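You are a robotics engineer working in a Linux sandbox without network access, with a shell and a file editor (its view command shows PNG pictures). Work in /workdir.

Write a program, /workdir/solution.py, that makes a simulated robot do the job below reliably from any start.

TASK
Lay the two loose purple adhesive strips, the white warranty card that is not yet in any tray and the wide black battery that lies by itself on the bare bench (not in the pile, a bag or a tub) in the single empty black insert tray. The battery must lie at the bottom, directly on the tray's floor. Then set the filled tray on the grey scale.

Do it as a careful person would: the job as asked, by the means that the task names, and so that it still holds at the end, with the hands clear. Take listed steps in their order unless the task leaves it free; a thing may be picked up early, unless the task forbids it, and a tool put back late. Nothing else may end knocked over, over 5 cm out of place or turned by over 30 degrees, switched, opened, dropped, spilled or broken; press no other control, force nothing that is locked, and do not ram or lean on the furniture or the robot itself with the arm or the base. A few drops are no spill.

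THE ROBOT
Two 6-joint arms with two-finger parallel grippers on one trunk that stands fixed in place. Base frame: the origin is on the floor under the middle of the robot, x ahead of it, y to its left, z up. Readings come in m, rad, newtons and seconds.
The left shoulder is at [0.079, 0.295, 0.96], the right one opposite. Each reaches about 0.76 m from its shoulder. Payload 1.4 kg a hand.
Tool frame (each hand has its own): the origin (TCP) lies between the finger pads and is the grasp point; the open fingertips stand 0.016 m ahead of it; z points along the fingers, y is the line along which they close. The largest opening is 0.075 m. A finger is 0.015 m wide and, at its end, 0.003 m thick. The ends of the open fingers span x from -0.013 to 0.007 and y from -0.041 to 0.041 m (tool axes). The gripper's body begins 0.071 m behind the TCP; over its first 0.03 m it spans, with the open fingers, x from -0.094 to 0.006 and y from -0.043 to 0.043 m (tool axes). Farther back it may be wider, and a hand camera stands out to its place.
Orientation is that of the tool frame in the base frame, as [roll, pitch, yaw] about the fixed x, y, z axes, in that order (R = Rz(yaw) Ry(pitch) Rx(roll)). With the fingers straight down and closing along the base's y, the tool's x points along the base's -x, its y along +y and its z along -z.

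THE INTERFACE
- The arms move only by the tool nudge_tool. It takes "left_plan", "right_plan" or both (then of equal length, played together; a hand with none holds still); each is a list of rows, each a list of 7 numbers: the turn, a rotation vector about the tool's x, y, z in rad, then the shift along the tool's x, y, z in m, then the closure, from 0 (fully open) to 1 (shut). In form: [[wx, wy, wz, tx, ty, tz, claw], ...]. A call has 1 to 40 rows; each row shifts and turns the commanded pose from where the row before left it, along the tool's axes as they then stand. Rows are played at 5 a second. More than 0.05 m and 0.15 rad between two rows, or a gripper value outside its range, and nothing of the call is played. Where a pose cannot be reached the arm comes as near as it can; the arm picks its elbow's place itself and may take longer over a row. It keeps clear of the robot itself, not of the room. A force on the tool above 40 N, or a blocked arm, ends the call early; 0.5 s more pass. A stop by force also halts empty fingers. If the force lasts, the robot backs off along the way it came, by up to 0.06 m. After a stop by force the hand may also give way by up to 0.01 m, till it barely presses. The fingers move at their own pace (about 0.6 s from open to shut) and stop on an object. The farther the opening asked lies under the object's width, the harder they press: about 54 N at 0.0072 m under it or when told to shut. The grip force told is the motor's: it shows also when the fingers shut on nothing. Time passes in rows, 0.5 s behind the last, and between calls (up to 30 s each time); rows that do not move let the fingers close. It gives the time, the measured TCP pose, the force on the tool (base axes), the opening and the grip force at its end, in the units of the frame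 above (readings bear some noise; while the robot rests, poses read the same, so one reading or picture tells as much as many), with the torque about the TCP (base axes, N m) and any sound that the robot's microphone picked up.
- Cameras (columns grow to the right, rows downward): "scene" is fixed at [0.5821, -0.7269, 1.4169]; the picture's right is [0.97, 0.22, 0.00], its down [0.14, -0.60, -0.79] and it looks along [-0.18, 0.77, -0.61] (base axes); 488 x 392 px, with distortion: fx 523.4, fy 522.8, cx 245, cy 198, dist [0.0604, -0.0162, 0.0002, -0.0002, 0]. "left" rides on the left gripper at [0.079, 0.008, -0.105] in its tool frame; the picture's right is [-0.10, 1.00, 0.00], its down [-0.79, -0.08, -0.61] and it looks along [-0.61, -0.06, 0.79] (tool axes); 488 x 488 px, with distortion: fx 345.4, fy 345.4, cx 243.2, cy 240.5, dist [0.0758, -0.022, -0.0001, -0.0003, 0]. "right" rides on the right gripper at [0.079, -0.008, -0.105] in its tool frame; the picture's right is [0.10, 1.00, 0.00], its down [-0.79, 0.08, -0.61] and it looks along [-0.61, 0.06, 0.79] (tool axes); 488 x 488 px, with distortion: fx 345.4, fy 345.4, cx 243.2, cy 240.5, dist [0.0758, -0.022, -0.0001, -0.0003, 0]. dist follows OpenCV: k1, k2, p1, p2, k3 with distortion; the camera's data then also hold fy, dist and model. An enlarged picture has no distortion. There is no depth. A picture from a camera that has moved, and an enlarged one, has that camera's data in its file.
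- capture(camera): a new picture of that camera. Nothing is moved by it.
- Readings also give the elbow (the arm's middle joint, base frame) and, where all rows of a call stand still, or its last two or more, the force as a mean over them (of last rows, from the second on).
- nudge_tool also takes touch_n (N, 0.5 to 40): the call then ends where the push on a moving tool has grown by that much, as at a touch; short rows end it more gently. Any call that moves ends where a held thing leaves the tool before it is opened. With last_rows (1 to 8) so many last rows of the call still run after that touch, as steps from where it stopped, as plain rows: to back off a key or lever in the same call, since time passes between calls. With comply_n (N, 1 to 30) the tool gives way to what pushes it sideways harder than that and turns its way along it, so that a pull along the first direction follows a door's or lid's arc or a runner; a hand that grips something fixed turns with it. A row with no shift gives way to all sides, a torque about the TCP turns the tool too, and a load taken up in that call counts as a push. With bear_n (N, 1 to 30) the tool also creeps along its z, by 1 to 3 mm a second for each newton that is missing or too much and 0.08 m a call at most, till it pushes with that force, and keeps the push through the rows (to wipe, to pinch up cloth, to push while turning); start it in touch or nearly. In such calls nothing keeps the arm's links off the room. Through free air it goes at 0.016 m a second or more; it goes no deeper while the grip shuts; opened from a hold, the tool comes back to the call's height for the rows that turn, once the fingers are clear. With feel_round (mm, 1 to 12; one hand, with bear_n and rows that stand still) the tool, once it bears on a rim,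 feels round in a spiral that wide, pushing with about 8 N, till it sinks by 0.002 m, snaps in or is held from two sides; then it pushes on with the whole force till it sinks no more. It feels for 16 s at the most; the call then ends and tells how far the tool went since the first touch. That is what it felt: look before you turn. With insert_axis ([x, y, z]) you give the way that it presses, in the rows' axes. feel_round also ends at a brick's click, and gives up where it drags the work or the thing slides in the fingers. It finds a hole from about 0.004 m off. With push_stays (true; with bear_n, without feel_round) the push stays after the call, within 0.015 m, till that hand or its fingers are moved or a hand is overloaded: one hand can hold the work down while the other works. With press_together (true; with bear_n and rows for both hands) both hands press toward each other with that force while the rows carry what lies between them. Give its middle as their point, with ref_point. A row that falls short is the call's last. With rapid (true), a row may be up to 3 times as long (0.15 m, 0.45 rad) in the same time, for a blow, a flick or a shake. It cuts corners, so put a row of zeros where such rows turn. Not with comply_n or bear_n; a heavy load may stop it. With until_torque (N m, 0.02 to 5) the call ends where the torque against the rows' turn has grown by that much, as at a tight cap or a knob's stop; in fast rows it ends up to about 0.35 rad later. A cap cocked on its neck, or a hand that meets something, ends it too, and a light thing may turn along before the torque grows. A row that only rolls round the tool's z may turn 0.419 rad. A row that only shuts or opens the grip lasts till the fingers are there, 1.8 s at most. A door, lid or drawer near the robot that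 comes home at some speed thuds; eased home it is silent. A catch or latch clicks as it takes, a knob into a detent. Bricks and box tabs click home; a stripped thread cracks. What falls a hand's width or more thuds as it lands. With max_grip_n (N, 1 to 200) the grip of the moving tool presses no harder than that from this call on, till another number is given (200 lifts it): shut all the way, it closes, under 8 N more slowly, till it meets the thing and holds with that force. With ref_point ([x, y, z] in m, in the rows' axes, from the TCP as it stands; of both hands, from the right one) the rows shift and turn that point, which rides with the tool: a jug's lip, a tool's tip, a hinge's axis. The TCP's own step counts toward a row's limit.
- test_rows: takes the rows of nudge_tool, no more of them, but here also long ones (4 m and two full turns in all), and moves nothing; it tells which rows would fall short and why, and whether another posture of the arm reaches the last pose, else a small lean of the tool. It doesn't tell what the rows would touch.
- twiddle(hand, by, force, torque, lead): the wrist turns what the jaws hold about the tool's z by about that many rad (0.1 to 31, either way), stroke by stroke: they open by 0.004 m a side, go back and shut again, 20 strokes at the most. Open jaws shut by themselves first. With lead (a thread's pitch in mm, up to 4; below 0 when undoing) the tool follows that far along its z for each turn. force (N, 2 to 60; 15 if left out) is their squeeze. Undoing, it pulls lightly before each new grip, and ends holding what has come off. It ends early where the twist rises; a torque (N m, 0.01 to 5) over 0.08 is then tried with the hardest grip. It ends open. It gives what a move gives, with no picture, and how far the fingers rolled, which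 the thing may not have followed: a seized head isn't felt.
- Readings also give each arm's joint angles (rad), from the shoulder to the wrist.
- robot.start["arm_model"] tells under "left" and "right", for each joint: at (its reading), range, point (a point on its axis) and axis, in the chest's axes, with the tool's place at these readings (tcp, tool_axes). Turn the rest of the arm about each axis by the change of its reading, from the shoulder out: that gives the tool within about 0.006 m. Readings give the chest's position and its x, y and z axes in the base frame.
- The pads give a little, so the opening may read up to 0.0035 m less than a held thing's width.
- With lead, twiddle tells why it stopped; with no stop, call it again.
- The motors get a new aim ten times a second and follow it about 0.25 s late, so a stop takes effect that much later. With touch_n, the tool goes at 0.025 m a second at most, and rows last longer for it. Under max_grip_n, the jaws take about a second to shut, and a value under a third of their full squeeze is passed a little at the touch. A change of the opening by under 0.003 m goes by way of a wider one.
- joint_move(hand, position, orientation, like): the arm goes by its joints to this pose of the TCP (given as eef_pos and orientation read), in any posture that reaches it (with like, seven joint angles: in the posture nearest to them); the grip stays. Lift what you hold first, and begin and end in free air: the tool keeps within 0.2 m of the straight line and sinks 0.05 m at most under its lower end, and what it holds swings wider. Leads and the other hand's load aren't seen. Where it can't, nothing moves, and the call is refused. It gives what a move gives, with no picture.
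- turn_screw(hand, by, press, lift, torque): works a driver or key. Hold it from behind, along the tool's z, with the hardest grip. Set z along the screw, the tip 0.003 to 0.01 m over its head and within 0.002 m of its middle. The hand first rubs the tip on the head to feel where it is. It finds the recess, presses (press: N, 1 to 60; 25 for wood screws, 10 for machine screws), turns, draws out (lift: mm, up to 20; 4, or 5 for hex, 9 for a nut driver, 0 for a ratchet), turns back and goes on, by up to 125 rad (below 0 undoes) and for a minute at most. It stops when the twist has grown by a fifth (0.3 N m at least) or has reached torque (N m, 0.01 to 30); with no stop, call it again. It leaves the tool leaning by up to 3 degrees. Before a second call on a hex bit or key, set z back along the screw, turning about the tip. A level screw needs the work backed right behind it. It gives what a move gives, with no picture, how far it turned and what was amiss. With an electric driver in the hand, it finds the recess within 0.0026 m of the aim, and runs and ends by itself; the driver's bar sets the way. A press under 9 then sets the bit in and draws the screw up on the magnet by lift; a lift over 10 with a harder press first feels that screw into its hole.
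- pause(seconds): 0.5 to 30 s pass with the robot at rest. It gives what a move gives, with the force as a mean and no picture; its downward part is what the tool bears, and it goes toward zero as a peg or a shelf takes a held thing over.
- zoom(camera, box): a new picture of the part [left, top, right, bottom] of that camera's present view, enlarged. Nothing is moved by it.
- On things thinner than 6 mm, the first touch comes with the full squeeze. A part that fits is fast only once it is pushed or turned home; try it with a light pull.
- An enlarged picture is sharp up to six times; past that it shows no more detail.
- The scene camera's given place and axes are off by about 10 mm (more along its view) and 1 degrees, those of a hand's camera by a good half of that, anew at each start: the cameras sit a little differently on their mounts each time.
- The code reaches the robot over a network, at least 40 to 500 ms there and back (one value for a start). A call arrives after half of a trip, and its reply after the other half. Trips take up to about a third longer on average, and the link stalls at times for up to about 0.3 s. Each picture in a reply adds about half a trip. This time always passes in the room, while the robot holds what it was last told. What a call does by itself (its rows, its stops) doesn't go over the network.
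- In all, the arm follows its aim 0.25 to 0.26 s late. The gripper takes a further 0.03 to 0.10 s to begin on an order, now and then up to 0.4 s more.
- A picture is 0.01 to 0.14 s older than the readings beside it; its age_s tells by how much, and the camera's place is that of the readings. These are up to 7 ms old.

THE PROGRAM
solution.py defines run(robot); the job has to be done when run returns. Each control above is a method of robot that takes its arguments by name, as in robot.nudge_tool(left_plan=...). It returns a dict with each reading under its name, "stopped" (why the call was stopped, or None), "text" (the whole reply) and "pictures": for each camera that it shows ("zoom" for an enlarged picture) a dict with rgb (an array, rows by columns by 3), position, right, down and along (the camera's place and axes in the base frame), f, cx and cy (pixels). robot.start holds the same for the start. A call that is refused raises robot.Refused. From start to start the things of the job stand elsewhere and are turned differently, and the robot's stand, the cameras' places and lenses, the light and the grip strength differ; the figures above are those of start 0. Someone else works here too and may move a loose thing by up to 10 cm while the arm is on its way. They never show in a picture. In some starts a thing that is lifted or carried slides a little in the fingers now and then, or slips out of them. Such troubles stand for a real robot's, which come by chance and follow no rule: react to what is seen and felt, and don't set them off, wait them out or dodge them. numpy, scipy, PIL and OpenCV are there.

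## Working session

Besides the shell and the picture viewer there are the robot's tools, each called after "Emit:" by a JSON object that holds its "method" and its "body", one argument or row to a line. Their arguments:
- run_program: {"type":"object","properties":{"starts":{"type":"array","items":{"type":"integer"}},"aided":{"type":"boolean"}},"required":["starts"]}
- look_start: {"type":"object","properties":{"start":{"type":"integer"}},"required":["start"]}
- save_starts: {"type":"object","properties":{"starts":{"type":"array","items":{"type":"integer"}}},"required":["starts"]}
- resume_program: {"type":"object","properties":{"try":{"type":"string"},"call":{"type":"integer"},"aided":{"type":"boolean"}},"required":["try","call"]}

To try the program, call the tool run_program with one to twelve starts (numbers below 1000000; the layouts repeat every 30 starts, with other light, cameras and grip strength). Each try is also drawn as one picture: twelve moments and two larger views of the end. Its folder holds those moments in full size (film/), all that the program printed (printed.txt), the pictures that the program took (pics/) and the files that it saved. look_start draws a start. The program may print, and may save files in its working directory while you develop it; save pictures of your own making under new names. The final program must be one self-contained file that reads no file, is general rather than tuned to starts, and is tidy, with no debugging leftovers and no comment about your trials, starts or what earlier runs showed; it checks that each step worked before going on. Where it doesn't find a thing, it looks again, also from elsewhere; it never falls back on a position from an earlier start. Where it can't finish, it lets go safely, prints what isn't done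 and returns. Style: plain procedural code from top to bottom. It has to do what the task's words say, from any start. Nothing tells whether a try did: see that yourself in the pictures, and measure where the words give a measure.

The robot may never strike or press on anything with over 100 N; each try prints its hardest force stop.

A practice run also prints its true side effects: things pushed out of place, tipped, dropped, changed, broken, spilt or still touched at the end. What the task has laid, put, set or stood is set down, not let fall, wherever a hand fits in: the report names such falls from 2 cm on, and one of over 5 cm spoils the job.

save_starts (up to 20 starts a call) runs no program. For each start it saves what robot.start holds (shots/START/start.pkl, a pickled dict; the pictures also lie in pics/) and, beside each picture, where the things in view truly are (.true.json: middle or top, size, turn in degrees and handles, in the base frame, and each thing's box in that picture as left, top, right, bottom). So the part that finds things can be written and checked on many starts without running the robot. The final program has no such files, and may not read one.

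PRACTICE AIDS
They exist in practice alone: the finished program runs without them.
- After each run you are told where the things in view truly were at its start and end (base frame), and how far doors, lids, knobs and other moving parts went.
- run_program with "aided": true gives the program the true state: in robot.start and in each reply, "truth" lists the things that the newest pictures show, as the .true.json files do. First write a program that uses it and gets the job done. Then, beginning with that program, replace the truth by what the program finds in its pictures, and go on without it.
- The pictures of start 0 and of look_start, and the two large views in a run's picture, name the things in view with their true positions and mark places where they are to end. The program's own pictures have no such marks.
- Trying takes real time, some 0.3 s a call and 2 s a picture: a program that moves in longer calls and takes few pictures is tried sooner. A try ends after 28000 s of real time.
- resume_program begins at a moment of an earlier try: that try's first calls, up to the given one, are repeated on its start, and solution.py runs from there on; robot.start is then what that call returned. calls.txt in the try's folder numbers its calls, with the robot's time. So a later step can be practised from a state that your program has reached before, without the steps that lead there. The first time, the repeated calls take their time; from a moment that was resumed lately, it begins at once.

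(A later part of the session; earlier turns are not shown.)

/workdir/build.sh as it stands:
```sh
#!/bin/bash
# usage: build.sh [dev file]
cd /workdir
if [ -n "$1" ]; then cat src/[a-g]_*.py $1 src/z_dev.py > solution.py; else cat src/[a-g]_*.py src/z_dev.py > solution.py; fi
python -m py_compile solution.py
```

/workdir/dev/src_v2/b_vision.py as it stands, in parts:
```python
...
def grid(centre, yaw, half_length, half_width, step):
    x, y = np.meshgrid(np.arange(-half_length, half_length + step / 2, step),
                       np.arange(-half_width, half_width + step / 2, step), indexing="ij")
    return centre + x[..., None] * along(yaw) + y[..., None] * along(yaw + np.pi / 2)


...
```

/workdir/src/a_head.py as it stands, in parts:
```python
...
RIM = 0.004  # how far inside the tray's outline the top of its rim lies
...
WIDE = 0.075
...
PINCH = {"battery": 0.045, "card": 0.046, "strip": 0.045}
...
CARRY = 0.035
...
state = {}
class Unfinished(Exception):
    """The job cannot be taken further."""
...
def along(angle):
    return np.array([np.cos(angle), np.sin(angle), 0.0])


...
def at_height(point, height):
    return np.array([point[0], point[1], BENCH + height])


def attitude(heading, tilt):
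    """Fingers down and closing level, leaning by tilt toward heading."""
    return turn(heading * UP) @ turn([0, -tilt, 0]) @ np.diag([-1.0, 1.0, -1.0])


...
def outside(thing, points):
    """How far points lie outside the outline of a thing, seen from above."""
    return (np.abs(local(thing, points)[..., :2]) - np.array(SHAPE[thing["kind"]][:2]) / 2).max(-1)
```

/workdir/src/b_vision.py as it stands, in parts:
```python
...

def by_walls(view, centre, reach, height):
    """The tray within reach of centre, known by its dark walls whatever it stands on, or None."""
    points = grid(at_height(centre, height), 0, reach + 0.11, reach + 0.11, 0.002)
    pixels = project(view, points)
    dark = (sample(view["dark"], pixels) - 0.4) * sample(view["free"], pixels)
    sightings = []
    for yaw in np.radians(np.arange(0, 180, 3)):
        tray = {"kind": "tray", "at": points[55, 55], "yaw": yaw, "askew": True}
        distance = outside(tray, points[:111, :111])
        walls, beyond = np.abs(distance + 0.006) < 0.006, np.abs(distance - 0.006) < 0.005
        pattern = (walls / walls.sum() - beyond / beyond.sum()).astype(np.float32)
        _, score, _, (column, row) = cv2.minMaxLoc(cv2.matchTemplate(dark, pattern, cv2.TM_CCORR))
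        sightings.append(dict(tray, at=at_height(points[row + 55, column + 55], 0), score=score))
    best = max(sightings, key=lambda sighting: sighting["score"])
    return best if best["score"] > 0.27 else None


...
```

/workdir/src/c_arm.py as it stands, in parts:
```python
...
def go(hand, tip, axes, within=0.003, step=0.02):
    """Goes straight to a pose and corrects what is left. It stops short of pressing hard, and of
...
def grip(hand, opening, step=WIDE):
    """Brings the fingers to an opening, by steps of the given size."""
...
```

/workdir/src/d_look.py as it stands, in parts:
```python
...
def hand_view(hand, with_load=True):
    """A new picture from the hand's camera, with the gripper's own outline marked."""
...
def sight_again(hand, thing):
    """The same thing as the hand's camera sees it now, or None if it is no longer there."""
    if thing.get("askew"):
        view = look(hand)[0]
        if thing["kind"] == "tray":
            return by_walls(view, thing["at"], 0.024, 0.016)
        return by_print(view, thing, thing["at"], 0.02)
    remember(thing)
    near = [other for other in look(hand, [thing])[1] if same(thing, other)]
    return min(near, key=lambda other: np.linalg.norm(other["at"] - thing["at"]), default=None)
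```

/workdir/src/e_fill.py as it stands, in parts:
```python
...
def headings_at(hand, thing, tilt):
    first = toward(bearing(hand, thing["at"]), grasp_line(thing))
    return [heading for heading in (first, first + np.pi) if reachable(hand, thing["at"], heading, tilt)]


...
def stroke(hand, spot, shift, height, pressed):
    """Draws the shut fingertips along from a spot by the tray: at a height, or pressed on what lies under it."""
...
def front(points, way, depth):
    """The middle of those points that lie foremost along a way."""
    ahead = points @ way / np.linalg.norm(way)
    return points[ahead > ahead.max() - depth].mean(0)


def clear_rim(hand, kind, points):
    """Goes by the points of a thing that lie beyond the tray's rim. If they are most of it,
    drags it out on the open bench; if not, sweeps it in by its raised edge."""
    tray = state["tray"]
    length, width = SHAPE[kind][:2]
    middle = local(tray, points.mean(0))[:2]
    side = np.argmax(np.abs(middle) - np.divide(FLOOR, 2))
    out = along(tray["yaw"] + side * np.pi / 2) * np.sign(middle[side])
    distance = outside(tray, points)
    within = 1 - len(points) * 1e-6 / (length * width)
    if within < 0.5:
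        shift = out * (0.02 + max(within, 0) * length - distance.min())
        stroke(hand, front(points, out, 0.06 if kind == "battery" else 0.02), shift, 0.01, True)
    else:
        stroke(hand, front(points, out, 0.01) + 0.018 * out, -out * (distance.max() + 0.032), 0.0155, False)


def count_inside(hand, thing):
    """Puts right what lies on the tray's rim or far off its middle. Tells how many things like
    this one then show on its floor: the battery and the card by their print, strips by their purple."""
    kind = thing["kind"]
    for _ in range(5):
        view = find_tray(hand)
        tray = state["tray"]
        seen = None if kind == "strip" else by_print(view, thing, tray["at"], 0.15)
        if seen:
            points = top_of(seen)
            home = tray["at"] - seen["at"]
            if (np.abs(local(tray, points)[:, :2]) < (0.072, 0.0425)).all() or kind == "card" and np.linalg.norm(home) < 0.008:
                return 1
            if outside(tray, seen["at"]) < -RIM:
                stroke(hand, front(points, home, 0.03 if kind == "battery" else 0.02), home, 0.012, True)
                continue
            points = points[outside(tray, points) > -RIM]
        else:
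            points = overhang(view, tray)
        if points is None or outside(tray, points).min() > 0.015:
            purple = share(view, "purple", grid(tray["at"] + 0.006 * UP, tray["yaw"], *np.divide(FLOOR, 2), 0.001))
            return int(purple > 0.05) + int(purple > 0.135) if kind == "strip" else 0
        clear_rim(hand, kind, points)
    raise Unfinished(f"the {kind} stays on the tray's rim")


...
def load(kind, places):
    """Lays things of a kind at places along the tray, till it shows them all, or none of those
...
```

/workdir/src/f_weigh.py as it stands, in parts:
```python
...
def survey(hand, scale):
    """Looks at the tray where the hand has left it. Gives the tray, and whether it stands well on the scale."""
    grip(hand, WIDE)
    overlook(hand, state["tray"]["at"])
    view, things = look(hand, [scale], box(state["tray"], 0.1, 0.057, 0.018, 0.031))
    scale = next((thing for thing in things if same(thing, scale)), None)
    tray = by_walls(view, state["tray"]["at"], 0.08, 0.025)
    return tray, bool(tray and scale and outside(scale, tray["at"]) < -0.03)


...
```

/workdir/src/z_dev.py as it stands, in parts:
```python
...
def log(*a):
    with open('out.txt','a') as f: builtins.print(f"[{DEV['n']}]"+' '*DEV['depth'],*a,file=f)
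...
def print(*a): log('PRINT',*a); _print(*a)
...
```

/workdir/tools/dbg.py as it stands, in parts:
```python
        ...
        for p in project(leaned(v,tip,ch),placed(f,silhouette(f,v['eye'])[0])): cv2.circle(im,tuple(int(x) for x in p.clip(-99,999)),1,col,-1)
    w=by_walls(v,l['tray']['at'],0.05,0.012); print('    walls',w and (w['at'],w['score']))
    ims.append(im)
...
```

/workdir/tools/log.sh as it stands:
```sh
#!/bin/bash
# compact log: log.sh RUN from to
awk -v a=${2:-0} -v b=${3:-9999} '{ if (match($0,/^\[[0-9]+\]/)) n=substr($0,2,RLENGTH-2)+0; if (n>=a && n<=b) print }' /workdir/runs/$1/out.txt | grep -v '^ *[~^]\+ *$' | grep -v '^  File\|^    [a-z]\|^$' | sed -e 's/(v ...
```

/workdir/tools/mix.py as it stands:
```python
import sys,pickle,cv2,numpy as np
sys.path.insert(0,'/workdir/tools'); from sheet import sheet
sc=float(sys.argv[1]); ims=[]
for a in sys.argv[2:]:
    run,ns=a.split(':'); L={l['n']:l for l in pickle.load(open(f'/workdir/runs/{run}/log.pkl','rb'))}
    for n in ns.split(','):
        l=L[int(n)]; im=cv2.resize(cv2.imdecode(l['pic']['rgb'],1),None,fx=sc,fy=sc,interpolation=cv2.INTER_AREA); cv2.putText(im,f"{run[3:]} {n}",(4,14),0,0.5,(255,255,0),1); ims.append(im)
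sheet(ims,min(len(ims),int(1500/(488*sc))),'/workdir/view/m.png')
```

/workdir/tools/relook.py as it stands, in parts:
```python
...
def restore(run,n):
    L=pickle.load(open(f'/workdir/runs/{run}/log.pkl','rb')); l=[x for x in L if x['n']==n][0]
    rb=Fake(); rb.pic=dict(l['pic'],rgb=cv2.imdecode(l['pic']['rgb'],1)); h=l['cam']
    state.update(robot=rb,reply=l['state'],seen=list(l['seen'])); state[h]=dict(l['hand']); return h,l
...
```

```bash
cd /workdir && python tools/sum.py runs/035_*; echo; tools/log.sh 035_start25 50 135 150 | grep -v "look\|find" | head -50
```

```text
start23 B10 INJ LOST33 p.60 DRAG38 p.80 in1 C54 INJ p.76 DRAG93 p.75 in1 S110 L INJ in0 S151 SWEEP186 SWEEP198 in2 T233 MISS246 w.44 onF T262 LOST280 w.45 onF T295 w.54 onT OK end341 | tilt 3/46 3/45 4/34 5/32 | battery 41->52 [-26,33,-6]; card 97->108 [-21,-16,-5]; battery 190->198 [-7,-5,0]; card 190->198 [-7,-6,0]; tray 190->198 [-13,-11,0]; battery 202->215 [-11,-9,0]; card 202->215 [-12,-9,0]; tray 202->215 [-13,-9,0]
start25 B19 INJ LOST41 p.54 DRAG47 p.51 DRAG65 MISS81 p.53 DRAG86 MISS98 p.52 DRAG102 STOP111 MISS111 p.53 DRAG116 MISS128 !!Stopped: the battery stays on the tray's rim. Not done: battery  end133 | tilt  | 
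start26 B10 INJ LOST34 p.61 DRAG40 p.74 in1 C58 INJ p.53 DRAG107 p.79 in1 S124 re INJ SWEEP177 in1 S193 in2 T252 INJ w.54 onF FETCH291 T291 w- w.57 onF FETCH300 T300 w- w.58 onF FETCH308 T308 w- !!Stopped: the tray is not to be seen. Not done: tray on the scale end332 | tilt 1/34 2/31 2/32 2/33 | battery 44->56 [-59,61,-11]; card 111->122 [-42,-24,-6]; battery 181->191 [-9,-10,0]; card 181->191 [-10,-9,0]; tray 181->191 [-11,-11,0]
start28 B10 LOST27 L p- in0 B37 LOST55 L p- in0 B65 p- in0 B74 INJ LOST96 p.57 DRAG102 p.77 in1 C119 L INJ p.64 DRAG171 p.79 in1 S193 INJ in1 S230 SWEEP260 in2 T297 INJ w.54 onF FETCH336 T336 w- w.50 onF FETCH345 T345 w- w.52 onF FETCH354 T354 w- !!Stopped: the tray is not to be seen. Not done: tray on the scale end378 | tilt 1/34 3/28 2/32 2/34 | battery 65->68 [-84,-34,0]; battery 105->117 [-37,55,-9]; card 175->191 [-33,-25,-6]; battery 263->275 [-12,-9,0]; card 263->275 [-12,-9,0]; tray 263->275 [-13,-11,0]

[55] < touch_down None tip=[.489,-.061,.007] Fz=4.0 w=.0002
[63] < stroke = None 
 TRUTH batt[0.47,-.035,.772] y-46 t12 stri[.569,.074,0.76] stri[.605,.046,0.76] card[.523,.127,0.76] tray[.396,.043,.767] y-45 t0
[65] < by_print ([.399,.045,.760] .150) = <battery .470,-.037 y130 s0.51 m0.92 v1.0> [-.109,.003,.000]
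[65] > stroke (left [.483,-.052,.760] [.035,-.038,-.000] .010 True)
[65] < tilt_for .663 
[76] < touch_down None tip=[.486,-.054,.008] Fz=3.9 w=.0000
[81] < go False MISS tip=[.517,-.090,.002] Fz=-1.7 w=.0000
[84] < stroke = None 
 TRUTH batt[.468,-.033,.773] y-46 t13 stri[.569,.074,0.76] stri[.605,.046,0.76] card[.523,.127,0.76] tray[.395,.043,.767] y-45 t0
[86] < by_print ([.397,.046,.760] .150) = <battery .468,-.034 y132 s0.53 m0.92 v1.0> [-.107,.002,.000]
[86] > stroke (left [.481,-.048,.760] [.036,-.039,-.000] .010 True)
[86] < tilt_for .663 
[93] < touch_down None tip=[.484,-.050,.008] Fz=4.4 w=.0000
[98] < go False MISS tip=[.516,-.087,.002] Fz=-2.2 w=.0000
[100] < stroke = None 
 TRUTH batt[.466,-.031,.773] y-46 t13 stri[.569,.074,0.76] stri[.605,.046,0.76] card[.523,.127,0.76] tray[.395,.043,.767] y-45 t0
[102] < by_print ([.398,.046,.760] .150) = <battery .472,-.038 y130 s0.52 m0.92 v1.0> [-.112,.002,.000]
[102] > stroke (left [.485,-.053,.760] [.033,-.036,-.000] .010 True)
[102] < tilt_for .663 
[109] < touch_down None tip=[.486,-.055,.007] Fz=3.7 w=.0000
[111] STOPPED stopped in row 4 (left hand): the force on the tool passed its limit at 40 N (the readings are from after the 
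[111] < go False MISS tip=[.514,-.085,.001] Fz=0.2 w=.0000
[114] < stroke = None 
 TRUTH batt[.466,-0.03,.773] y-46 t13 stri[.569,.074,0.76] stri[.605,.046,0.76] card[.523,.127,0.76] tray[.395,.043,.767] y-45 t0
[116] < by_print ([.397,.046,.760] .150) = <battery .471,-.037 y130 s0.53 m0.92 v1.0> [-.111,.002,.000]
[116] > stroke (left [.484,-.052,.760] [.034,-.037,-.000] .010 True)
[116] < tilt_for .663 
[123] < touch_down None tip=[.486,-.052,.008] Fz=4.1 w=.0003
[128] < go False MISS tip=[.515,-.086,.001] Fz=-2.3 w=.0003
[131] < stroke = None 
 TRUTH batt[.465,-.029,.774] y-47 t13 stri[.569,.074,0.76] stri[.605,.046,0.76] card[.523,.127,0.76] tray[.395,.044,.767] y-45 t0
[131] PRINT Stopped: the battery stays on the tray's rim. Not done: battery in the tray,card in the tray,strips in the tray,tray on the scale.
[133] END cpu 22 batt[.465,-.029,.774] y-47 t13 stri[.569,.074,0.76] stri[.605,.046,0.76] card[.523,.127,0.76] tray[.395,.044,.767] y-45 t0
```

```bash
cd /workdir && tools/log.sh 035_start26 284 300 170 | head -24; tools/log.sh 035_start23 240 295 170 | grep -v TRUTH | head -50; python - <<'EOF'
import pickle
for r in ('035_start26','035_start28'):
    print([l['n'] for l in pickle.load(open(f'/workdir/runs/{r}/log.pkl','rb')) if l['n']>280][:40])
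EOF
```

```text
[286] INJECT tray
[291] < look (<scale .654,-.309 y224 s0.88 m0.88 v0.4>)) lean=[1.4 0.5] sag=0.8 h=153
[291] < by_walls ([.605,-.245,.760] .080 .025) = <tray .605,-.261 y174 s0.54 m0.00 v0.0> 
[291] < survey (<tray .605,-.261 y174 s0.54 m0.00 v0.0> False) 
[291] > fetch_back (right [.352,.077,.760] R)
[291] < plan_carry (1 1.466 .175 [.352,.077,.760] 1.401) 
[291] > take_tray (right 1 1.466 .175)
[295] < look ()) lean=[1.4 0.5] sag=0.8 h=84
[295] < by_walls ([.605,-.261,.760] .024 .016) = None 
[295] < take_tray = None 
 TRUTH batt[.595,-.268,.782] y-13 t0 stri[.616,-.272,.786] stri[.593,-.246,.788] card[.585,-0.27,.786] tray[.598,-.268,.785] y-12 t0
[297] < fetch_back = None 
 TRUTH batt[.595,-.268,.782] y-13 t0 stri[.616,-.272,.786] stri[.593,-.246,.788] card[.585,-0.27,.786] tray[.598,-.268,.785] y-12 t0
[300] < look (<scale .653,-.308 y223 s0.88 m0.89 v0.4>)) lean=[1.5 0.5] sag=0.9 h=156
[300] < by_walls ([.605,-.261,.760] .080 .025) = <tray .603,-.261 y174 s0.57 m0.00 v0.0> 
[300] < survey (<tray .603,-.261 y174 s0.57 m0.00 v0.0> False) 
[300] > fetch_back (right [.352,.077,.760] R)
[300] < plan_carry (1 1.466 .175 [.352,.077,.760] 1.401) 
[300] > take_tray (right 1 1.466 .175)
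[241] < look (<tray .291,.094 y120 s1.04 m0.94 v0.5>)) lean=[-1.7 -1.2] sag=-5.1 h=26
[246] < go False MISS tip=[.248,.171,.011] Fz=1.9 w=.0283
[246] < take_tray = None 
[252] < look ()) lean=[-0.8 -2. ] sag=-2.7 h=147
[252] < by_walls ([.304,.102,.760] .080 .025) = <tray .304,.082 y120 s0.44 m0.00 v0.0> 
[252] < survey (<tray .304,.082 y120 s0.44 m0.00 v0.0> False) 
[252] > find (right tray)
[254] < look (<tray .304,.099 y120 s1.04 m0.82 v1.0>)) lean=[-0.6 -3.2] sag=-4.4 h=152
[254] < find = <tray .304,.099 y120 s1.04 m0.82 v1.0>) 
[254] > find (right scale)
[256] < look (<scale .612,-.194 y40 s0.95 m1.00 v0.9>)) lean=[ 0. -0.8] sag=2.1 h=165
[256] < find = <scale .612,-.194 y40 s0.95 m1.00 v0.9>) 
[256] < plan_carry (-1 .524 .698 [.594,-.204,.760] .679) 
[258] < look (<scale .610,-.185 y41 s0.95 m1.00 v0.5>)) lean=[-1.7 -1.3] sag=-0.3 h=97
[260] < look (<scale .608,-.184 y41 s0.95 m1.00 v0.5>)) lean=[-1.9 -1.5] sag=-0.0 h=65
[260] < try_berth ([.591,-.194,.760] <scale .608,-.184 y41 s0.95 m1.00 v0.5>) 
[260] > find (right tray)
[262] < look (<tray .306,.103 y119 s1.05 m0.87 v0.9>)) lean=[-0.4 -4.6] sag=-5.4 h=149
[262] < find = <tray .306,.103 y119 s1.05 m0.87 v0.9>) 
[262] > take_tray (right -1 .524 .698)
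[266] < look (<tray .302,.096 y120 s1.05 m0.98 v0.5>)) lean=[-3.3 -3.2] sag=-6.5 h=47
[270] < look (<tray .299,.094 y120 s1.05 m0.98 v0.5>)) lean=[-3. -2.9] sag=-6.3 h=24
[274] < touch_down None tip=[.339,.014,-.001] Fz=3.3 w=.0278
[280] < grips False tip=[.343,.021,.047] Fz=-2.7 w=.0083
[280] < take_tray = None 
[284] < look ()) lean=[-0.8 -2.4] sag=-3.1 h=158
[284] < by_walls ([.299,.094,.760] .080 .025) = <tray .307,.086 y123 s0.45 m0.00 v0.0> 
[284] < survey (<tray .307,.086 y123 s0.45 m0.00 v0.0> False) 
[284] > find (right tray)
[286] < look (<tray .306,.102 y121 s0.97 m0.85 v0.8>)) lean=[-0.9 -2.2] sag=-2.2 h=151
[286] < find = <tray .306,.102 y121 s0.97 m0.85 v0.8>) 
[286] > find (right scale)
[288] < look (<scale .611,-.193 y40 s0.96 m1.00 v0.9>)) lean=[ 0.2 -0.7] sag=2.4 h=157
[288] < find = <scale .611,-.193 y40 s0.96 m1.00 v0.9>) 
[288] < plan_carry (-1 .540 .698 [.594,-.203,.760] .680) 
[290] < look (<scale .610,-.185 y41 s0.96 m1.00 v0.5>)) lean=[-1.7 -1.3] sag=0.1 h=94
[293] < look (<scale .609,-.185 y41 s0.96 m1.00 v0.5>)) lean=[-1.9 -1.5] sag=0.4 h=59
[293] < try_berth ([.592,-.195,.760] <scale .609,-.185 y41 s0.96 m1.00 v0.5>) 
[293] > find (right tray)
[295] < look (<tray .309,.108 y121 s1.06 m0.85 v0.9>)) lean=[-0.1 -5.2] sag=-5.3 h=152
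[295] < find = <tray .309,.108 y121 s1.06 m0.85 v0.9>) 
[295] > take_tray (right -1 .540 .698)
[284, 291, 295, 300, 303, 308, 312, 316, 317, 319, 321, 323, 325, 327, 329, 331]
[281, 283, 285, 287, 289, 291, 293, 295, 297, 301, 303, 317, 321, 324, 329, 336, 340, 345, 349, 354, 358, 362, 363, 365, 367, 369, 371, 373, 375, 377]
```

```bash
cd /workdir && grep -n "" runs/035_start23/calls.txt | sed -n 268,284p | cut -c1-260; tools/log.sh 035_start23 232 247 170; python tools/mix.py 0.75 035_start26:284,291,295 035_start28:336,340 035_start23:241,270,284
```

```text
268:268 476.7 s nudge_tool
269:269 478.1 s nudge_tool
270:270 478.3 s capture
271:271 481.0 s nudge_tool
272:272 482.4 s nudge_tool
273:273 484.1 s nudge_tool
274:274 485.9 s nudge_tool
275:275 492.7 s nudge_tool
276:276 495.5 s nudge_tool
277:277 497.7 s nudge_tool
278:278 499.1 s nudge_tool
279:279 500.5 s nudge_tool
280:280 501.9 s nudge_tool
281:281 504.3 s nudge_tool
282:282 505.7 s nudge_tool
283:283 508.6 s nudge_tool
284:284 508.9 s capture
[233] < look (<tray .304,.102 y120 s1.04 m0.88 v0.9>)) lean=[-0.5 -4.2] sag=-5.2 h=143
[233] < find = <tray .304,.102 y120 s1.04 m0.88 v0.9>) 
[233] < turning_place [.453,-.043,.760] 
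[233] > take_tray (right 1 .519 .349)
[236] < look (<tray .295,.098 y120 s1.04 m0.89 v0.5>)) lean=[-2. -3.4] sag=-2.3 h=54
[239] < look (<tray .290,.094 y119 s1.04 m0.87 v0.5>)) lean=[-0.8 -2.4] sag=-5.2 h=23
[241] < look (<tray .291,.094 y120 s1.04 m0.94 v0.5>)) lean=[-1.7 -1.2] sag=-5.1 h=26
[246] < go False MISS tip=[.248,.171,.011] Fz=1.9 w=.0283
[246] < take_tray = None 
 TRUTH batt[.304,.098,.764] y-53 t0 stri[.336,.063,.768] stri[.298,.111,.767] card[.304,.103,.766] tray[.298,.092,.767] y-56 t0
```

View /workdir/view/m.png

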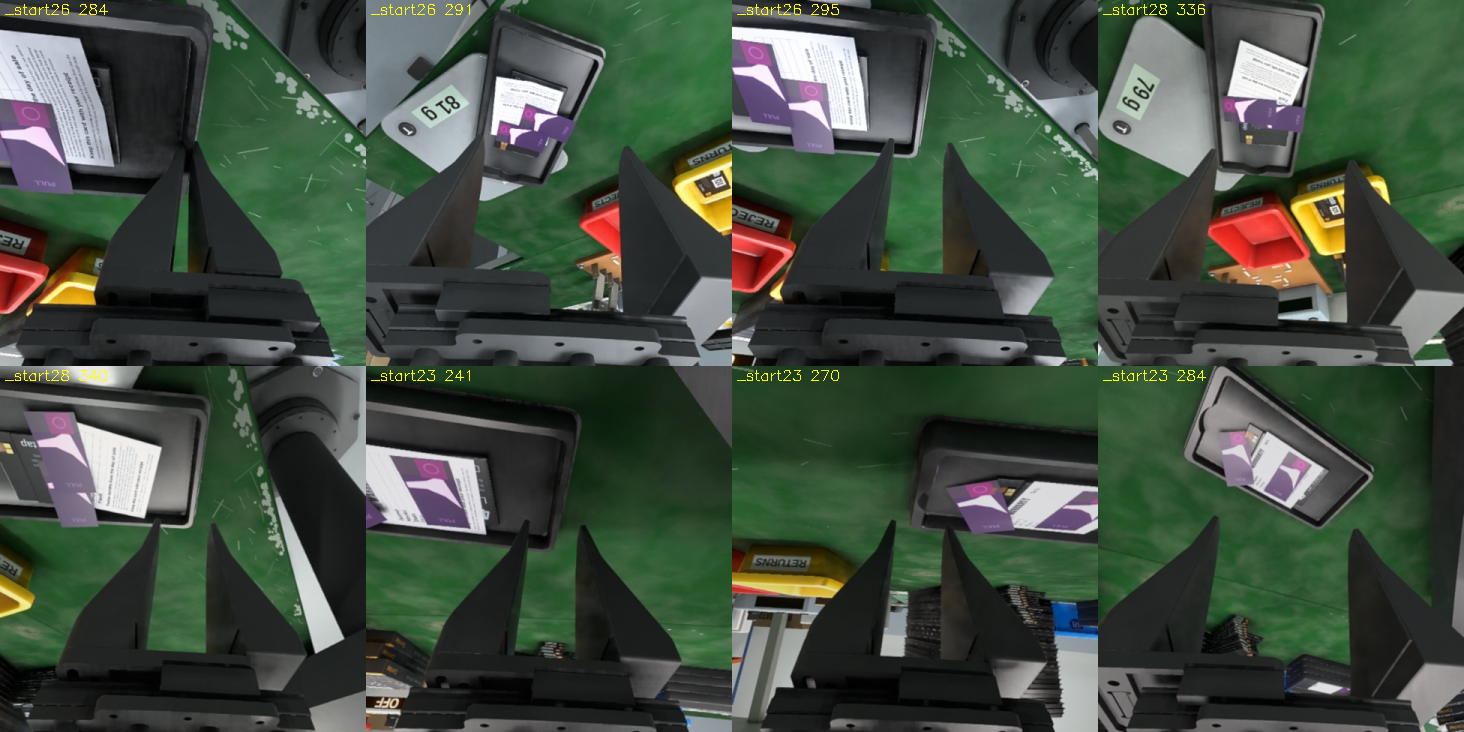

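```bash
cd /workdir && sed -i 's/def by_walls(view, centre, reach, height):/def by_walls(view, centre, reach, height, least):/; s/return best if best\["score"\] > 0.27 else None/return best if best["score"] > least else None/' src/b_vision.py && sed -i 's/by_walls(view, thing\["at"\], 0.024, 0.016)/by_walls(view, thing["at"], 0.024, 0.022, 0.1)/' src/d_look.py && sed -i 's/by_walls(view, state\["tray"\]\["at"\], 0.08, 0.025)/by_walls(view, state["tray"]["at"], 0.08, 0.025, 0.27)/' src/f_weigh.py && sed -i "s/0.05,0.012)/0.05,0.012,0.1)/" tools/dbg.py && ./build.sh dev/x12.py && cat > /tmp/t.py <<'EOF'
import sys; sys.path.insert(0,'/workdir/tools')
from relook import *
for run,ns in (('035_start26',(295,303,312)),('035_start28',(340,349,358))):
  for n in ns:
    h,l=restore(run,n); v=hand_view(h); tr=[t for t in l['truth'] if t['name']=='insert tray' and t['centre'][1]<0.5][0]
    print(run,n,'prior',l['tray']['at'][:2],round(np.degrees(l['tray']['yaw'])),'true',tr['centre'],tr['yaw'])
    for hh in (0.016,0.025):
        w=by_walls(v,l['tray']['at'],0.024,hh,0.0); print('    ',hh,w['at'][:2],round(np.degrees(w['yaw'])),round(w['score'],2))
EOF
python /tmp/t.py
```

```text
035_start26 295 prior [ 0.605 -0.261] 174 true [0.598, -0.268, 0.785] -12.0
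     0.016 [ 0.605 -0.239] 177 0.27
     0.025 [ 0.605 -0.247] 177 0.34
035_start26 303 prior [ 0.603 -0.261] 174 true [0.598, -0.268, 0.785] -12.0
     0.016 [ 0.605 -0.241] 177 0.26
     0.025 [ 0.605 -0.247] 177 0.34
035_start26 312 prior [ 0.605 -0.263] 174 true [0.598, -0.268, 0.785] -12.0
     0.016 [ 0.605 -0.239] 0 0.24
     0.025 [ 0.605 -0.247] 177 0.32
035_start28 340 prior [ 0.558 -0.158] 18 true [0.546, -0.164, 0.785] 16.0
     0.016 [ 0.544 -0.14 ] 24 0.26
     0.025 [ 0.548 -0.148] 24 0.34
035_start28 349 prior [ 0.558 -0.158] 18 true [0.546, -0.164, 0.785] 16.0
     0.016 [ 0.542 -0.138] 24 0.25
     0.025 [ 0.548 -0.146] 24 0.33
035_start28 358 prior [ 0.556 -0.158] 18 true [0.546, -0.164, 0.785] 16.0
     0.016 [ 0.542 -0.134] 21 0.26
     0.025 [ 0.546 -0.146] 24 0.32
```

```bash
cd /workdir && python - <<'EOF'
def sub(p,a,b):
    s=open(p).read(); assert s.count(a)==1,(p,a,s.count(a)); open(p,'w').write(s.replace(a,b))
sub('src/b_vision.py','def by_walls(view, centre, reach, height, least):','def by_walls(view, centre, reach):')
sub('src/b_vision.py','points = grid(at_height(centre, height), 0, reach + 0.11, reach + 0.11, 0.002)','points = grid(at_height(centre, 0.025), 0, reach + 0.11, reach + 0.11, 0.002)')
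sub('src/b_vision.py','> least else None\n\n\ndef overhang','> 0.21 else None\n\n\ndef overhang')
sub('src/d_look.py','0.024, 0.022, 0.1)','0.024)')
sub('src/f_weigh.py','0.08, 0.025, 0.27)','0.08)')
sub('src/e_fill.py','''            if outside(tray, seen["at"]) < -RIM:
                stroke(hand, front(points, home, 0.03 if kind == "battery" else 0.02), home, 0.012, True)
                continue
''','''            if outside(tray, seen["at"]) < (0.018 if kind == "battery" else -RIM):
                stroke(hand, front(points, home, 0.025), home, 0.012, True)
                continue
            if kind == "battery":
                return 0
''')
sub('src/e_fill.py','front(points, out, 0.06 if kind == "battery" else 0.02)','front(points, out, 0.02)')
EOF
sed -i "s/0.05,0.012,0.1)/0.05)/" tools/dbg.py
cat > dev/x13.py <<'EOF'

# injected battery drops, battery stage only
import os
US={1:0.095,2:0.105,3:0.112,4:0.12,5:0.128,6:0.137,7:0.1,8:0.11}
INJ={}
_line_up=line_up
def line_up(hand,tilt,ahead):
    if not INJ:
        INJ['x']=1; k=int(os.getcwd().split('start')[-1]); heading=headings_at(hand,state['tray'],tilt)[0]
        go(hand,at_height(state['tray']['at']+US[k]*along(heading)+0.004*along(heading+np.pi/2),CARRY),attitude(heading,tilt),0.005)
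        grip(hand,WIDE,0.006); grip(hand,PINCH['battery']); log('INJECT')
    return _line_up(hand,tilt,ahead)
_load=load
def load(kind,places):
    if kind!='battery': raise Unfinished('dev end')
    _load(kind,places)
EOF
./build.sh dev/x13.py
```

```text
(no output)
```

Emit:
{"method": "run_program", "body": {
  "starts": [1,2,3,4,5,6],
  "aided": true
}}

```text
start 1: the program ran to its end; ended at 118 s after 70 calls; force stops 0; side effects: none; picture: runs/036_start1/film.png
truly, at the start (base frame, m): wide battery middle [0.481, -0.057, 0.762], turned -45.0 degrees; insert top [0.359, 0.079, 0.762], turned -45.0 degrees; adhesive strip middle [0.534, 0.11, 0.76], its own corners [[0.503, 0.104, 0.76], [0.522, 0.08, 0.76], [0.565, 0.116, 0.76], [0.546, 0.139, 0.76]], 100% lying open; adhesive strip middle [0.569, 0.081, 0.76], its own corners [[0.54, 0.07, 0.76], [0.562, 0.05, 0.76], [0.599, 0.093, 0.76], [0.576, 0.112, 0.76]], 100% lying open; warranty card middle [0.488, 0.163, 0.76], its own corners [[0.44, 0.156, 0.76], [0.489, 0.114, 0.76], [0.536, 0.17, 0.76], [0.487, 0.211, 0.76]], 100% lying open; insert tray middle [0.361, 0.078, 0.767], turned -45.0 degrees; check scale middle [0.552, -0.223, 0.769], turned 38.0 degrees; phone battery middle [0.566, 0.37, 0.821], turned -173.0 degrees; phone battery middle [0.568, 0.37, 0.816], turned -170.0 degrees; phone battery middle [0.567, 0.366, 0.807], turned -165.0 degrees; phone battery middle [0.569, 0.369, 0.812], turned -169.0 degrees; phone battery middle [0.571, 0.367, 0.803], turned -164.0 degrees; phone battery middle [0.571, 0.363, 0.794], turned -156.0 degrees; phone battery middle [0.571, 0.367, 0.798], turned -163.0 degrees; phone battery middle [0.571, 0.361, 0.789],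 turned -157.0 degrees; phone battery middle [0.571, 0.359, 0.785], turned -157.0 degrees
truly, at the end (base frame, m): wide battery middle [0.351, 0.08, 0.764], turned -45.0 degrees; insert top [0.359, 0.079, 0.762], turned -45.0 degrees; adhesive strip middle [0.534, 0.11, 0.76], its own corners [[0.503, 0.104, 0.76], [0.522, 0.08, 0.76], [0.565, 0.116, 0.76], [0.546, 0.139, 0.76]], 100% lying open; adhesive strip middle [0.569, 0.081, 0.76], its own corners [[0.54, 0.07, 0.76], [0.562, 0.05, 0.76], [0.599, 0.093, 0.76], [0.576, 0.112, 0.76]], 100% lying open; warranty card middle [0.488, 0.163, 0.76], its own corners [[0.44, 0.156, 0.76], [0.489, 0.114, 0.76], [0.536, 0.17, 0.76], [0.487, 0.211, 0.76]], 100% lying open; insert tray middle [0.361, 0.078, 0.767], turned -45.0 degrees; check scale middle [0.552, -0.223, 0.769], turned 38.0 degrees; front filled anti-static bag middle [0.237, 0.634, 0.764]; phone battery middle [0.566, 0.37, 0.821], turned -173.0 degrees; phone battery middle [0.573, 0.403, 0.825], turned -89.0 degrees; phone battery middle [0.568, 0.37, 0.816], turned -170.0 degrees; phone battery middle [0.569, 0.369, 0.812], turned -169.0 degrees; phone battery middle [0.567, 0.366, 0.807], turned -165.0 degrees; phone battery middle [0.571, 0.367, 0.803], turned -164.0 degrees; phone battery middle [0.571, 0.367, 0.798], turned -163.0 degrees; insert tray middle [0.448, 0.651, 0.807], turned -49.0 degrees
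truly, parts that move: check scale tare button slides from 0 (shut) to 2 (open) mm: -0 at the start, -0 to -0 on the way, -0 at the end
Stopped: dev end. Not done: card in the tray, strips in the tray, tray on the scale.

start 2: the program ran to its end; ended at 114 s after 68 calls; force stops 0; side effects: none; picture: runs/036_start2/film.png
truly, at the start (base frame, m): wide battery middle [0.445, -0.021, 0.762], turned -45.0 degrees; insert top [0.324, 0.115, 0.762], turned -45.0 degrees; adhesive strip middle [0.498, 0.145, 0.76], its own corners [[0.467, 0.139, 0.76], [0.486, 0.116, 0.76], [0.53, 0.151, 0.76], [0.511, 0.174, 0.76]], 100% lying open; adhesive strip middle [0.534, 0.117, 0.76], its own corners [[0.504, 0.106, 0.76], [0.527, 0.086, 0.76], [0.564, 0.128, 0.76], [0.541, 0.148, 0.76]], 100% lying open; warranty card middle [0.452, 0.198, 0.76], its own corners [[0.405, 0.191, 0.76], [0.454, 0.15, 0.76], [0.5, 0.205, 0.76], [0.451, 0.246, 0.76]], 100% lying open; insert tray middle [0.325, 0.113, 0.767], turned -45.0 degrees; check scale middle [0.583, -0.254, 0.769], turned -61.0 degrees; check scale tare button middle [0.554, -0.33, 0.779], slid to -0.0 (shut 0.0, open 0.002); phone battery middle [0.531, 0.405, 0.821], turned -173.0 degrees; phone battery middle [0.533, 0.406, 0.816], turned -170.0 degrees; phone battery middle [0.532, 0.401, 0.807], turned -165.0 degrees; phone battery middle [0.533, 0.405, 0.812], turned -169.0 degrees; phone battery middle [0.536, 0.403, 0.803], turned -164.0 degrees; phone battery middle [0.535, 0.398, 0.794], turned -156.0 degrees; phone battery middle [0.536, 0.403, 0.798], turned -163.0 degrees; phone battery middle [0.536, 0.397, 0.789], turned -157.0 degrees
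truly, at the end (base frame, m): wide battery middle [0.321, 0.126, 0.764], turned -45.0 degrees; insert top [0.325, 0.114, 0.762], turned -45.0 degrees; adhesive strip middle [0.498, 0.145, 0.76], its own corners [[0.467, 0.139, 0.76], [0.486, 0.116, 0.76], [0.53, 0.151, 0.76], [0.511, 0.174, 0.76]], 100% lying open; adhesive strip middle [0.534, 0.117, 0.76], its own corners [[0.504, 0.106, 0.76], [0.527, 0.086, 0.76], [0.564, 0.128, 0.76], [0.541, 0.148, 0.76]], 100% lying open; warranty card middle [0.452, 0.198, 0.76], its own corners [[0.405, 0.191, 0.76], [0.454, 0.15, 0.76], [0.5, 0.205, 0.76], [0.451, 0.246, 0.76]], 100% lying open; insert tray middle [0.327, 0.113, 0.767], turned -45.0 degrees; check scale middle [0.583, -0.254, 0.769], turned -61.0 degrees; phone battery middle [0.531, 0.405, 0.821], turned -173.0 degrees; phone battery middle [0.533, 0.406, 0.816], turned -170.0 degrees; phone battery middle [0.537, 0.439, 0.825], turned -89.0 degrees; phone battery middle [0.533, 0.405, 0.812], turned -169.0 degrees; phone battery middle [0.532, 0.401, 0.807], turned -165.0 degrees; phone battery middle [0.536, 0.403, 0.803], turned -164.0 degrees; phone battery middle [0.536, 0.403, 0.798], turned -163.0 degrees; phone battery middle [0.535, 0.398, 0.794], turned -156.0 degrees; phone battery middle [0.536, 0.397, 0.789], turned -157.0 degrees
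truly, parts that move: check scale tare button slides from 0 (shut) to 2 (open) mm: -0 at the start, -0 to -0 on the way, -0 at the end
Stopped: dev end. Not done: card in the tray, strips in the tray, tray on the scale.

start 3: the program ran to its end; ended at 189 s after 107 calls; force stops 0; side effects: none; picture: runs/036_start3/film.png
truly, at the start (base frame, m): wide battery middle [0.516, -0.092, 0.762], turned -45.0 degrees; insert top [0.395, 0.044, 0.762], turned -45.0 degrees; adhesive strip middle [0.569, 0.074, 0.76], its own corners [[0.538, 0.068, 0.76], [0.557, 0.045, 0.76], [0.6, 0.08, 0.76], [0.582, 0.104, 0.76]], 100% lying open; adhesive strip middle [0.605, 0.046, 0.76], its own corners [[0.575, 0.035, 0.76], [0.598, 0.015, 0.76], [0.634, 0.057, 0.76], [0.612, 0.077, 0.76]], 100% lying open; warranty card middle [0.523, 0.127, 0.76], its own corners [[0.476, 0.12, 0.76], [0.525, 0.079, 0.76], [0.571, 0.134, 0.76], [0.522, 0.175, 0.76]], 100% lying open; insert tray middle [0.396, 0.042, 0.767], turned -45.0 degrees; check scale middle [0.599, -0.251, 0.769], turned -43.0 degrees; check scale tare button middle [0.594, -0.332, 0.779], slid to -0.0 (shut 0.0, open 0.002); phone battery middle [0.68, -0.008, 0.765], turned 45.0 degrees; returns tub middle [0.697, -0.025, 0.785], turned -45.0 degrees; phone battery middle [0.601, 0.334, 0.821], turned -173.0 degrees; phone battery middle [0.604, 0.335, 0.816], turned -170.0 degrees; phone battery middle [0.603, 0.33, 0.807], turned -165.0 degrees; phone battery middle [0.604, 0.334, 0.812], turned -169.0 degrees; phone battery middle [0.713, -0.041, 0.765], turned 46.0 degrees; phone battery middle [0.606, 0.332, 0.803], turned -164.0 degrees
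truly, at the end (base frame, m): wide battery middle [0.392, 0.045, 0.764], turned -45.0 degrees; insert top [0.392, 0.046, 0.762], turned -45.0 degrees; adhesive strip middle [0.569, 0.074, 0.76], its own corners [[0.538, 0.068, 0.76], [0.557, 0.045, 0.76], [0.6, 0.08, 0.76], [0.582, 0.104, 0.76]], 100% lying open; adhesive strip middle [0.605, 0.046, 0.76], its own corners [[0.575, 0.035, 0.76], [0.598, 0.015, 0.76], [0.634, 0.057, 0.76], [0.612, 0.077, 0.76]], 100% lying open; warranty card middle [0.523, 0.127, 0.76], its own corners [[0.476, 0.12, 0.76], [0.525, 0.079, 0.76], [0.571, 0.134, 0.76], [0.522, 0.175, 0.76]], 100% lying open; insert tray middle [0.393, 0.045, 0.767], turned -45.0 degrees; check scale middle [0.599, -0.251, 0.769], turned -43.0 degrees; front filled anti-static bag middle [0.272, 0.599, 0.764]; insert tray middle [0.483, 0.616, 0.807], turned -49.0 degrees; insert tray middle [0.484, 0.614, 0.794], turned -50.0 degrees; insert tray middle [0.482, 0.612, 0.78], turned -49.0 degrees; short battery middle [0.603, 0.385, 0.821], turned -81.0 degrees; insert tray middle [0.483, 0.61, 0.767], turned -50.0 degrees; phone battery middle [0.608, 0.368, 0.825], turned -89.0 degrees; phone battery middle [0.601, 0.334, 0.821], turned -173.0 degrees; phone battery middle [0.604, 0.335, 0.816], turned -170.0 degrees
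truly, parts that move: check scale tare button slides from 0 (shut) to 2 (open) mm: -0 at the start, -0 to -0 on the way, -0 at the end
Stopped: dev end. Not done: card in the tray, strips in the tray, tray on the scale.

start 4: the program ran to its end; ended at 166 s after 100 calls; force stops 0; side effects: none; picture: runs/036_start4/film.png
truly, at the start (base frame, m): wide battery middle [0.516, -0.021, 0.762], turned -45.0 degrees; insert top [0.395, 0.115, 0.762], turned -45.0 degrees; adhesive strip middle [0.569, 0.145, 0.76], its own corners [[0.538, 0.139, 0.76], [0.557, 0.116, 0.76], [0.6, 0.151, 0.76], [0.581, 0.174, 0.76]], 100% lying open; adhesive strip middle [0.605, 0.117, 0.76], its own corners [[0.575, 0.106, 0.76], [0.597, 0.086, 0.76], [0.634, 0.128, 0.76], [0.612, 0.148, 0.76]], 100% lying open; warranty card middle [0.523, 0.198, 0.76], its own corners [[0.476, 0.191, 0.76], [0.525, 0.15, 0.76], [0.571, 0.205, 0.76], [0.522, 0.246, 0.76]], 100% lying open; insert tray middle [0.396, 0.113, 0.767], turned -45.0 degrees; check scale middle [0.593, -0.206, 0.769], turned 138.0 degrees; phone battery middle [0.601, 0.405, 0.821], turned -173.0 degrees; phone battery middle [0.603, 0.406, 0.816], turned -170.0 degrees; phone battery middle [0.603, 0.401, 0.807], turned -165.0 degrees; phone battery middle [0.604, 0.405, 0.812], turned -169.0 degrees; phone battery middle [0.606, 0.403, 0.803], turned -164.0 degrees; phone battery middle [0.606, 0.398, 0.794], turned -156.0 degrees; phone battery middle [0.606, 0.403, 0.798], turned -163.0 degrees; phone battery middle [0.606, 0.397, 0.789], turned -157.0 degrees; phone battery middle [0.607, 0.395, 0.785], turned -157.0 degrees
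truly, at the end (base frame, m): wide battery middle [0.395, 0.111, 0.764], turned -44.0 degrees; insert top [0.394, 0.115, 0.762], turned -45.0 degrees; adhesive strip middle [0.569, 0.145, 0.76], its own corners [[0.538, 0.139, 0.76], [0.557, 0.116, 0.76], [0.6, 0.151, 0.76], [0.581, 0.174, 0.76]], 100% lying open; adhesive strip middle [0.605, 0.117, 0.76], its own corners [[0.575, 0.106, 0.76], [0.597, 0.086, 0.76], [0.634, 0.128, 0.76], [0.612, 0.148, 0.76]], 100% lying open; warranty card middle [0.523, 0.198, 0.76], its own corners [[0.476, 0.191, 0.76], [0.525, 0.15, 0.76], [0.571, 0.205, 0.76], [0.522, 0.246, 0.76]], 100% lying open; insert tray middle [0.396, 0.113, 0.767], turned -45.0 degrees; check scale middle [0.593, -0.206, 0.769], turned 138.0 degrees; front filled anti-static bag middle [0.272, 0.67, 0.764]; phone battery middle [0.601, 0.405, 0.821], turned -173.0 degrees; phone battery middle [0.603, 0.406, 0.816], turned -170.0 degrees; phone battery middle [0.608, 0.439, 0.825], turned -89.0 degrees; phone battery middle [0.604, 0.405, 0.812], turned -169.0 degrees; phone battery middle [0.603, 0.401, 0.807], turned -165.0 degrees; phone battery middle [0.606, 0.403, 0.803], turned -164.0 degrees; phone battery middle [0.606, 0.403, 0.798], turned -163.0 degrees; phone battery middle [0.606, 0.398, 0.794], turned -156.0 degrees
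truly, parts that move: check scale tare button slides from 0 (shut) to 2 (open) mm: -0 at the start, -0 to -0 on the way, -0 at the end
Stopped: dev end. Not done: card in the tray, strips in the tray, tray on the scale.

start 5: the program ran to its end; ended at 180 s after 113 calls; force stops 0; side effects: none; picture: runs/036_start5/film.png
truly, at the start (base frame, m): wide battery middle [0.481, -0.057, 0.762], turned -45.0 degrees; insert top [0.359, 0.079, 0.762], turned -45.0 degrees; adhesive strip middle [0.534, 0.11, 0.76], its own corners [[0.503, 0.104, 0.76], [0.522, 0.08, 0.76], [0.565, 0.116, 0.76], [0.546, 0.139, 0.76]], 100% lying open; adhesive strip middle [0.569, 0.081, 0.76], its own corners [[0.54, 0.07, 0.76], [0.562, 0.05, 0.76], [0.599, 0.093, 0.76], [0.576, 0.112, 0.76]], 100% lying open; warranty card middle [0.488, 0.163, 0.76], its own corners [[0.44, 0.156, 0.76], [0.489, 0.114, 0.76], [0.536, 0.17, 0.76], [0.487, 0.211, 0.76]], 100% lying open; insert tray middle [0.361, 0.078, 0.767], turned -45.0 degrees; check scale middle [0.616, -0.255, 0.769], turned 90.0 degrees; short battery middle [0.564, 0.416, 0.794], turned -67.0 degrees; short battery middle [0.561, 0.422, 0.767], turned -57.0 degrees; short battery middle [0.571, 0.417, 0.771], turned -60.0 degrees; short battery middle [0.559, 0.424, 0.762], turned -56.0 degrees; phone battery middle [0.645, 0.027, 0.765], turned 45.0 degrees; returns tub middle [0.661, 0.011, 0.785], turned -45.0 degrees; phone battery middle [0.677, -0.006, 0.765], turned 46.0 degrees
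truly, at the end (base frame, m): wide battery middle [0.351, 0.085, 0.764], turned -47.0 degrees; insert top [0.359, 0.079, 0.762], turned -45.0 degrees; adhesive strip middle [0.534, 0.11, 0.76], its own corners [[0.503, 0.104, 0.76], [0.522, 0.08, 0.76], [0.565, 0.116, 0.76], [0.546, 0.139, 0.76]], 100% lying open; adhesive strip middle [0.569, 0.081, 0.76], its own corners [[0.54, 0.07, 0.76], [0.562, 0.05, 0.76], [0.599, 0.093, 0.76], [0.576, 0.112, 0.76]], 100% lying open; warranty card middle [0.488, 0.163, 0.76], its own corners [[0.44, 0.156, 0.76], [0.489, 0.114, 0.76], [0.536, 0.17, 0.76], [0.487, 0.211, 0.76]], 100% lying open; insert tray middle [0.361, 0.078, 0.767], turned -45.0 degrees; check scale middle [0.616, -0.255, 0.769], turned 90.0 degrees; black blister tray middle [0.712, 0.451, 0.953], turned -74.0 degrees; black blister tray middle [0.714, 0.452, 0.98], turned -74.0 degrees; black blister tray middle [0.715, 0.452, 0.944], turned -74.0 degrees; black blister tray middle [0.716, 0.453, 0.962], turned -74.0 degrees; black blister tray middle [0.717, 0.451, 0.998], turned -73.0 degrees; black blister tray middle [0.718, 0.453, 0.971], turned -74.0 degrees; black blister tray middle [0.713, 0.449, 0.908], turned -74.0 degrees; black blister tray middle [0.716, 0.45, 0.926], turned -74.0 degrees
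truly, parts that move: check scale tare button slides from 0 (shut) to 2 (open) mm: -0 at the start, -0 to -0 on the way, -0 at the end
Stopped: dev end. Not done: card in the tray, strips in the tray, tray on the scale.

start 6: the program ran to its end; ended at 200 s after 100 calls; force stops 0; side effects: none; picture: runs/036_start6/film.png
truly, at the start (base frame, m): wide battery middle [0.445, -0.021, 0.762], turned -45.0 degrees; insert top [0.324, 0.115, 0.762], turned -45.0 degrees; adhesive strip middle [0.498, 0.145, 0.76], its own corners [[0.467, 0.139, 0.76], [0.486, 0.116, 0.76], [0.53, 0.151, 0.76], [0.511, 0.174, 0.76]], 100% lying open; adhesive strip middle [0.534, 0.117, 0.76], its own corners [[0.504, 0.106, 0.76], [0.527, 0.086, 0.76], [0.564, 0.128, 0.76], [0.541, 0.148, 0.76]], 100% lying open; warranty card middle [0.452, 0.198, 0.76], its own corners [[0.405, 0.191, 0.76], [0.454, 0.15, 0.76], [0.5, 0.205, 0.76], [0.451, 0.246, 0.76]], 100% lying open; insert tray middle [0.325, 0.113, 0.767], turned -45.0 degrees; check scale middle [0.542, -0.191, 0.769], turned 23.0 degrees; phone battery middle [0.531, 0.405, 0.821], turned -173.0 degrees; phone battery middle [0.532, 0.401, 0.807], turned -165.0 degrees; phone battery middle [0.533, 0.406, 0.816], turned -170.0 degrees; phone battery middle [0.533, 0.405, 0.812], turned -169.0 degrees; phone battery middle [0.536, 0.403, 0.803], turned -164.0 degrees; phone battery middle [0.535, 0.398, 0.794], turned -156.0 degrees; phone battery middle [0.536, 0.397, 0.789], turned -157.0 degrees; phone battery middle [0.536, 0.403, 0.798], turned -163.0 degrees; phone battery middle [0.536, 0.395, 0.785], turned -157.0 degrees
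truly, at the end (base frame, m): wide battery middle [0.428, 0.023, 0.769], turned -45.0 degrees; insert top [0.324, 0.115, 0.762], turned -45.0 degrees; adhesive strip middle [0.498, 0.145, 0.76], its own corners [[0.467, 0.139, 0.76], [0.486, 0.116, 0.76], [0.53, 0.151, 0.76], [0.511, 0.174, 0.76]], 100% lying open; adhesive strip middle [0.534, 0.117, 0.76], its own corners [[0.504, 0.106, 0.76], [0.527, 0.086, 0.76], [0.564, 0.128, 0.76], [0.541, 0.148, 0.76]], 100% lying open; warranty card middle [0.452, 0.198, 0.76], its own corners [[0.405, 0.191, 0.76], [0.454, 0.15, 0.76], [0.5, 0.205, 0.76], [0.451, 0.246, 0.76]], 100% lying open; insert tray middle [0.325, 0.113, 0.767], turned -45.0 degrees; check scale middle [0.542, -0.191, 0.769], turned 23.0 degrees; check scale tare button middle [0.614, -0.229, 0.779], slid to -0.0 (shut 0.0, open 0.002)
truly, parts that move: check scale tare button slides from 0 (shut) to 2 (open) mm: -0 at the start, -0 to -0 on the way, -0 at the end
Stopped: neither hand gets the battery into the tray. Not done: battery in the tray, card in the tray, strips in the tray, tray on the scale.
```

```bash
cd /workdir && python tools/sum.py runs/036_*; grep -h END runs/036_*/out.txt | cut -c1-100
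```

```text
start1 B10 p- in0 B18 INJ LOST48 p.85 DRAG53 p.73 in1 !!Stopped: dev end. Not done: card in the tray, strips in the tray end70 | tilt  | battery 10->13 [-50,-57,0]; battery 56->69 [-75,62,-12]
start2 B10 INJ LOST46 p.50 DRAG51 p.73 in1 !!Stopped: dev end. Not done: card in the tray, strips in the tray end68 | tilt  | battery 54->67 [-74,87,-9]
start3 B19 INJ LOST41 p.52 in0 p.43 CURL65 B65 p.42 p.54 p.50 p.51 p.45 p.63 in1 !!Stopped: dev end. Not done: card in the tray, strips in the tray end107 | tilt  | 
start4 B10 INJ LOST39 p.53 in0 p.62 CURL63 B63 p.81 p.76 p.74 in1 !!Stopped: dev end. Not done: card in the tray, strips in the tray end100 | tilt  | 
start5 B19 INJ LOST53 p.49 in0 p.62 CURL79 B79 p.53 p.46 p.75 in1 !!Stopped: dev end. Not done: card in the tray, strips in the tray end113 | tilt  | 
start6 B10 INJ LOST30 p.55 in0 B37 p.53 in0 B48 p.60 in0 B59 p.59 in0 B71 p.57 in0 B81 p.66 in0 B91 p.58 in0 !!Stopped: neither hand gets the battery into the tray. Not done:  end100 | tilt  | 
[70] END cpu 17 batt[0.351, 0.08, 0.764] y-45 t0 stri[0.534, 0.11, 0.76] top0.76 stri[0.569, 0.081, 
[68] END cpu 13 batt[0.321, 0.126, 0.764] y-45 t0 stri[0.498, 0.145, 0.76] top0.76 stri[0.534, 0.117
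[107] END cpu 30 batt[0.392, 0.045, 0.764] y-45 t0 stri[0.569, 0.074, 0.76] top0.76 stri[0.605, 0.04
[100] END cpu 32 batt[0.395, 0.111, 0.764] y-44 t0 stri[0.569, 0.145, 0.76] top0.76 stri[0.605, 0.11
[113] END cpu 33 batt[0.351, 0.085, 0.764] y-47 t0 stri[0.534, 0.11, 0.76] top0.76 stri[0.569, 0.081
[100] END cpu 53 batt[0.428, 0.023, 0.769] y-45 t8 stri[0.498, 0.145, 0.76] top0.76 stri[0.534, 0.11
```

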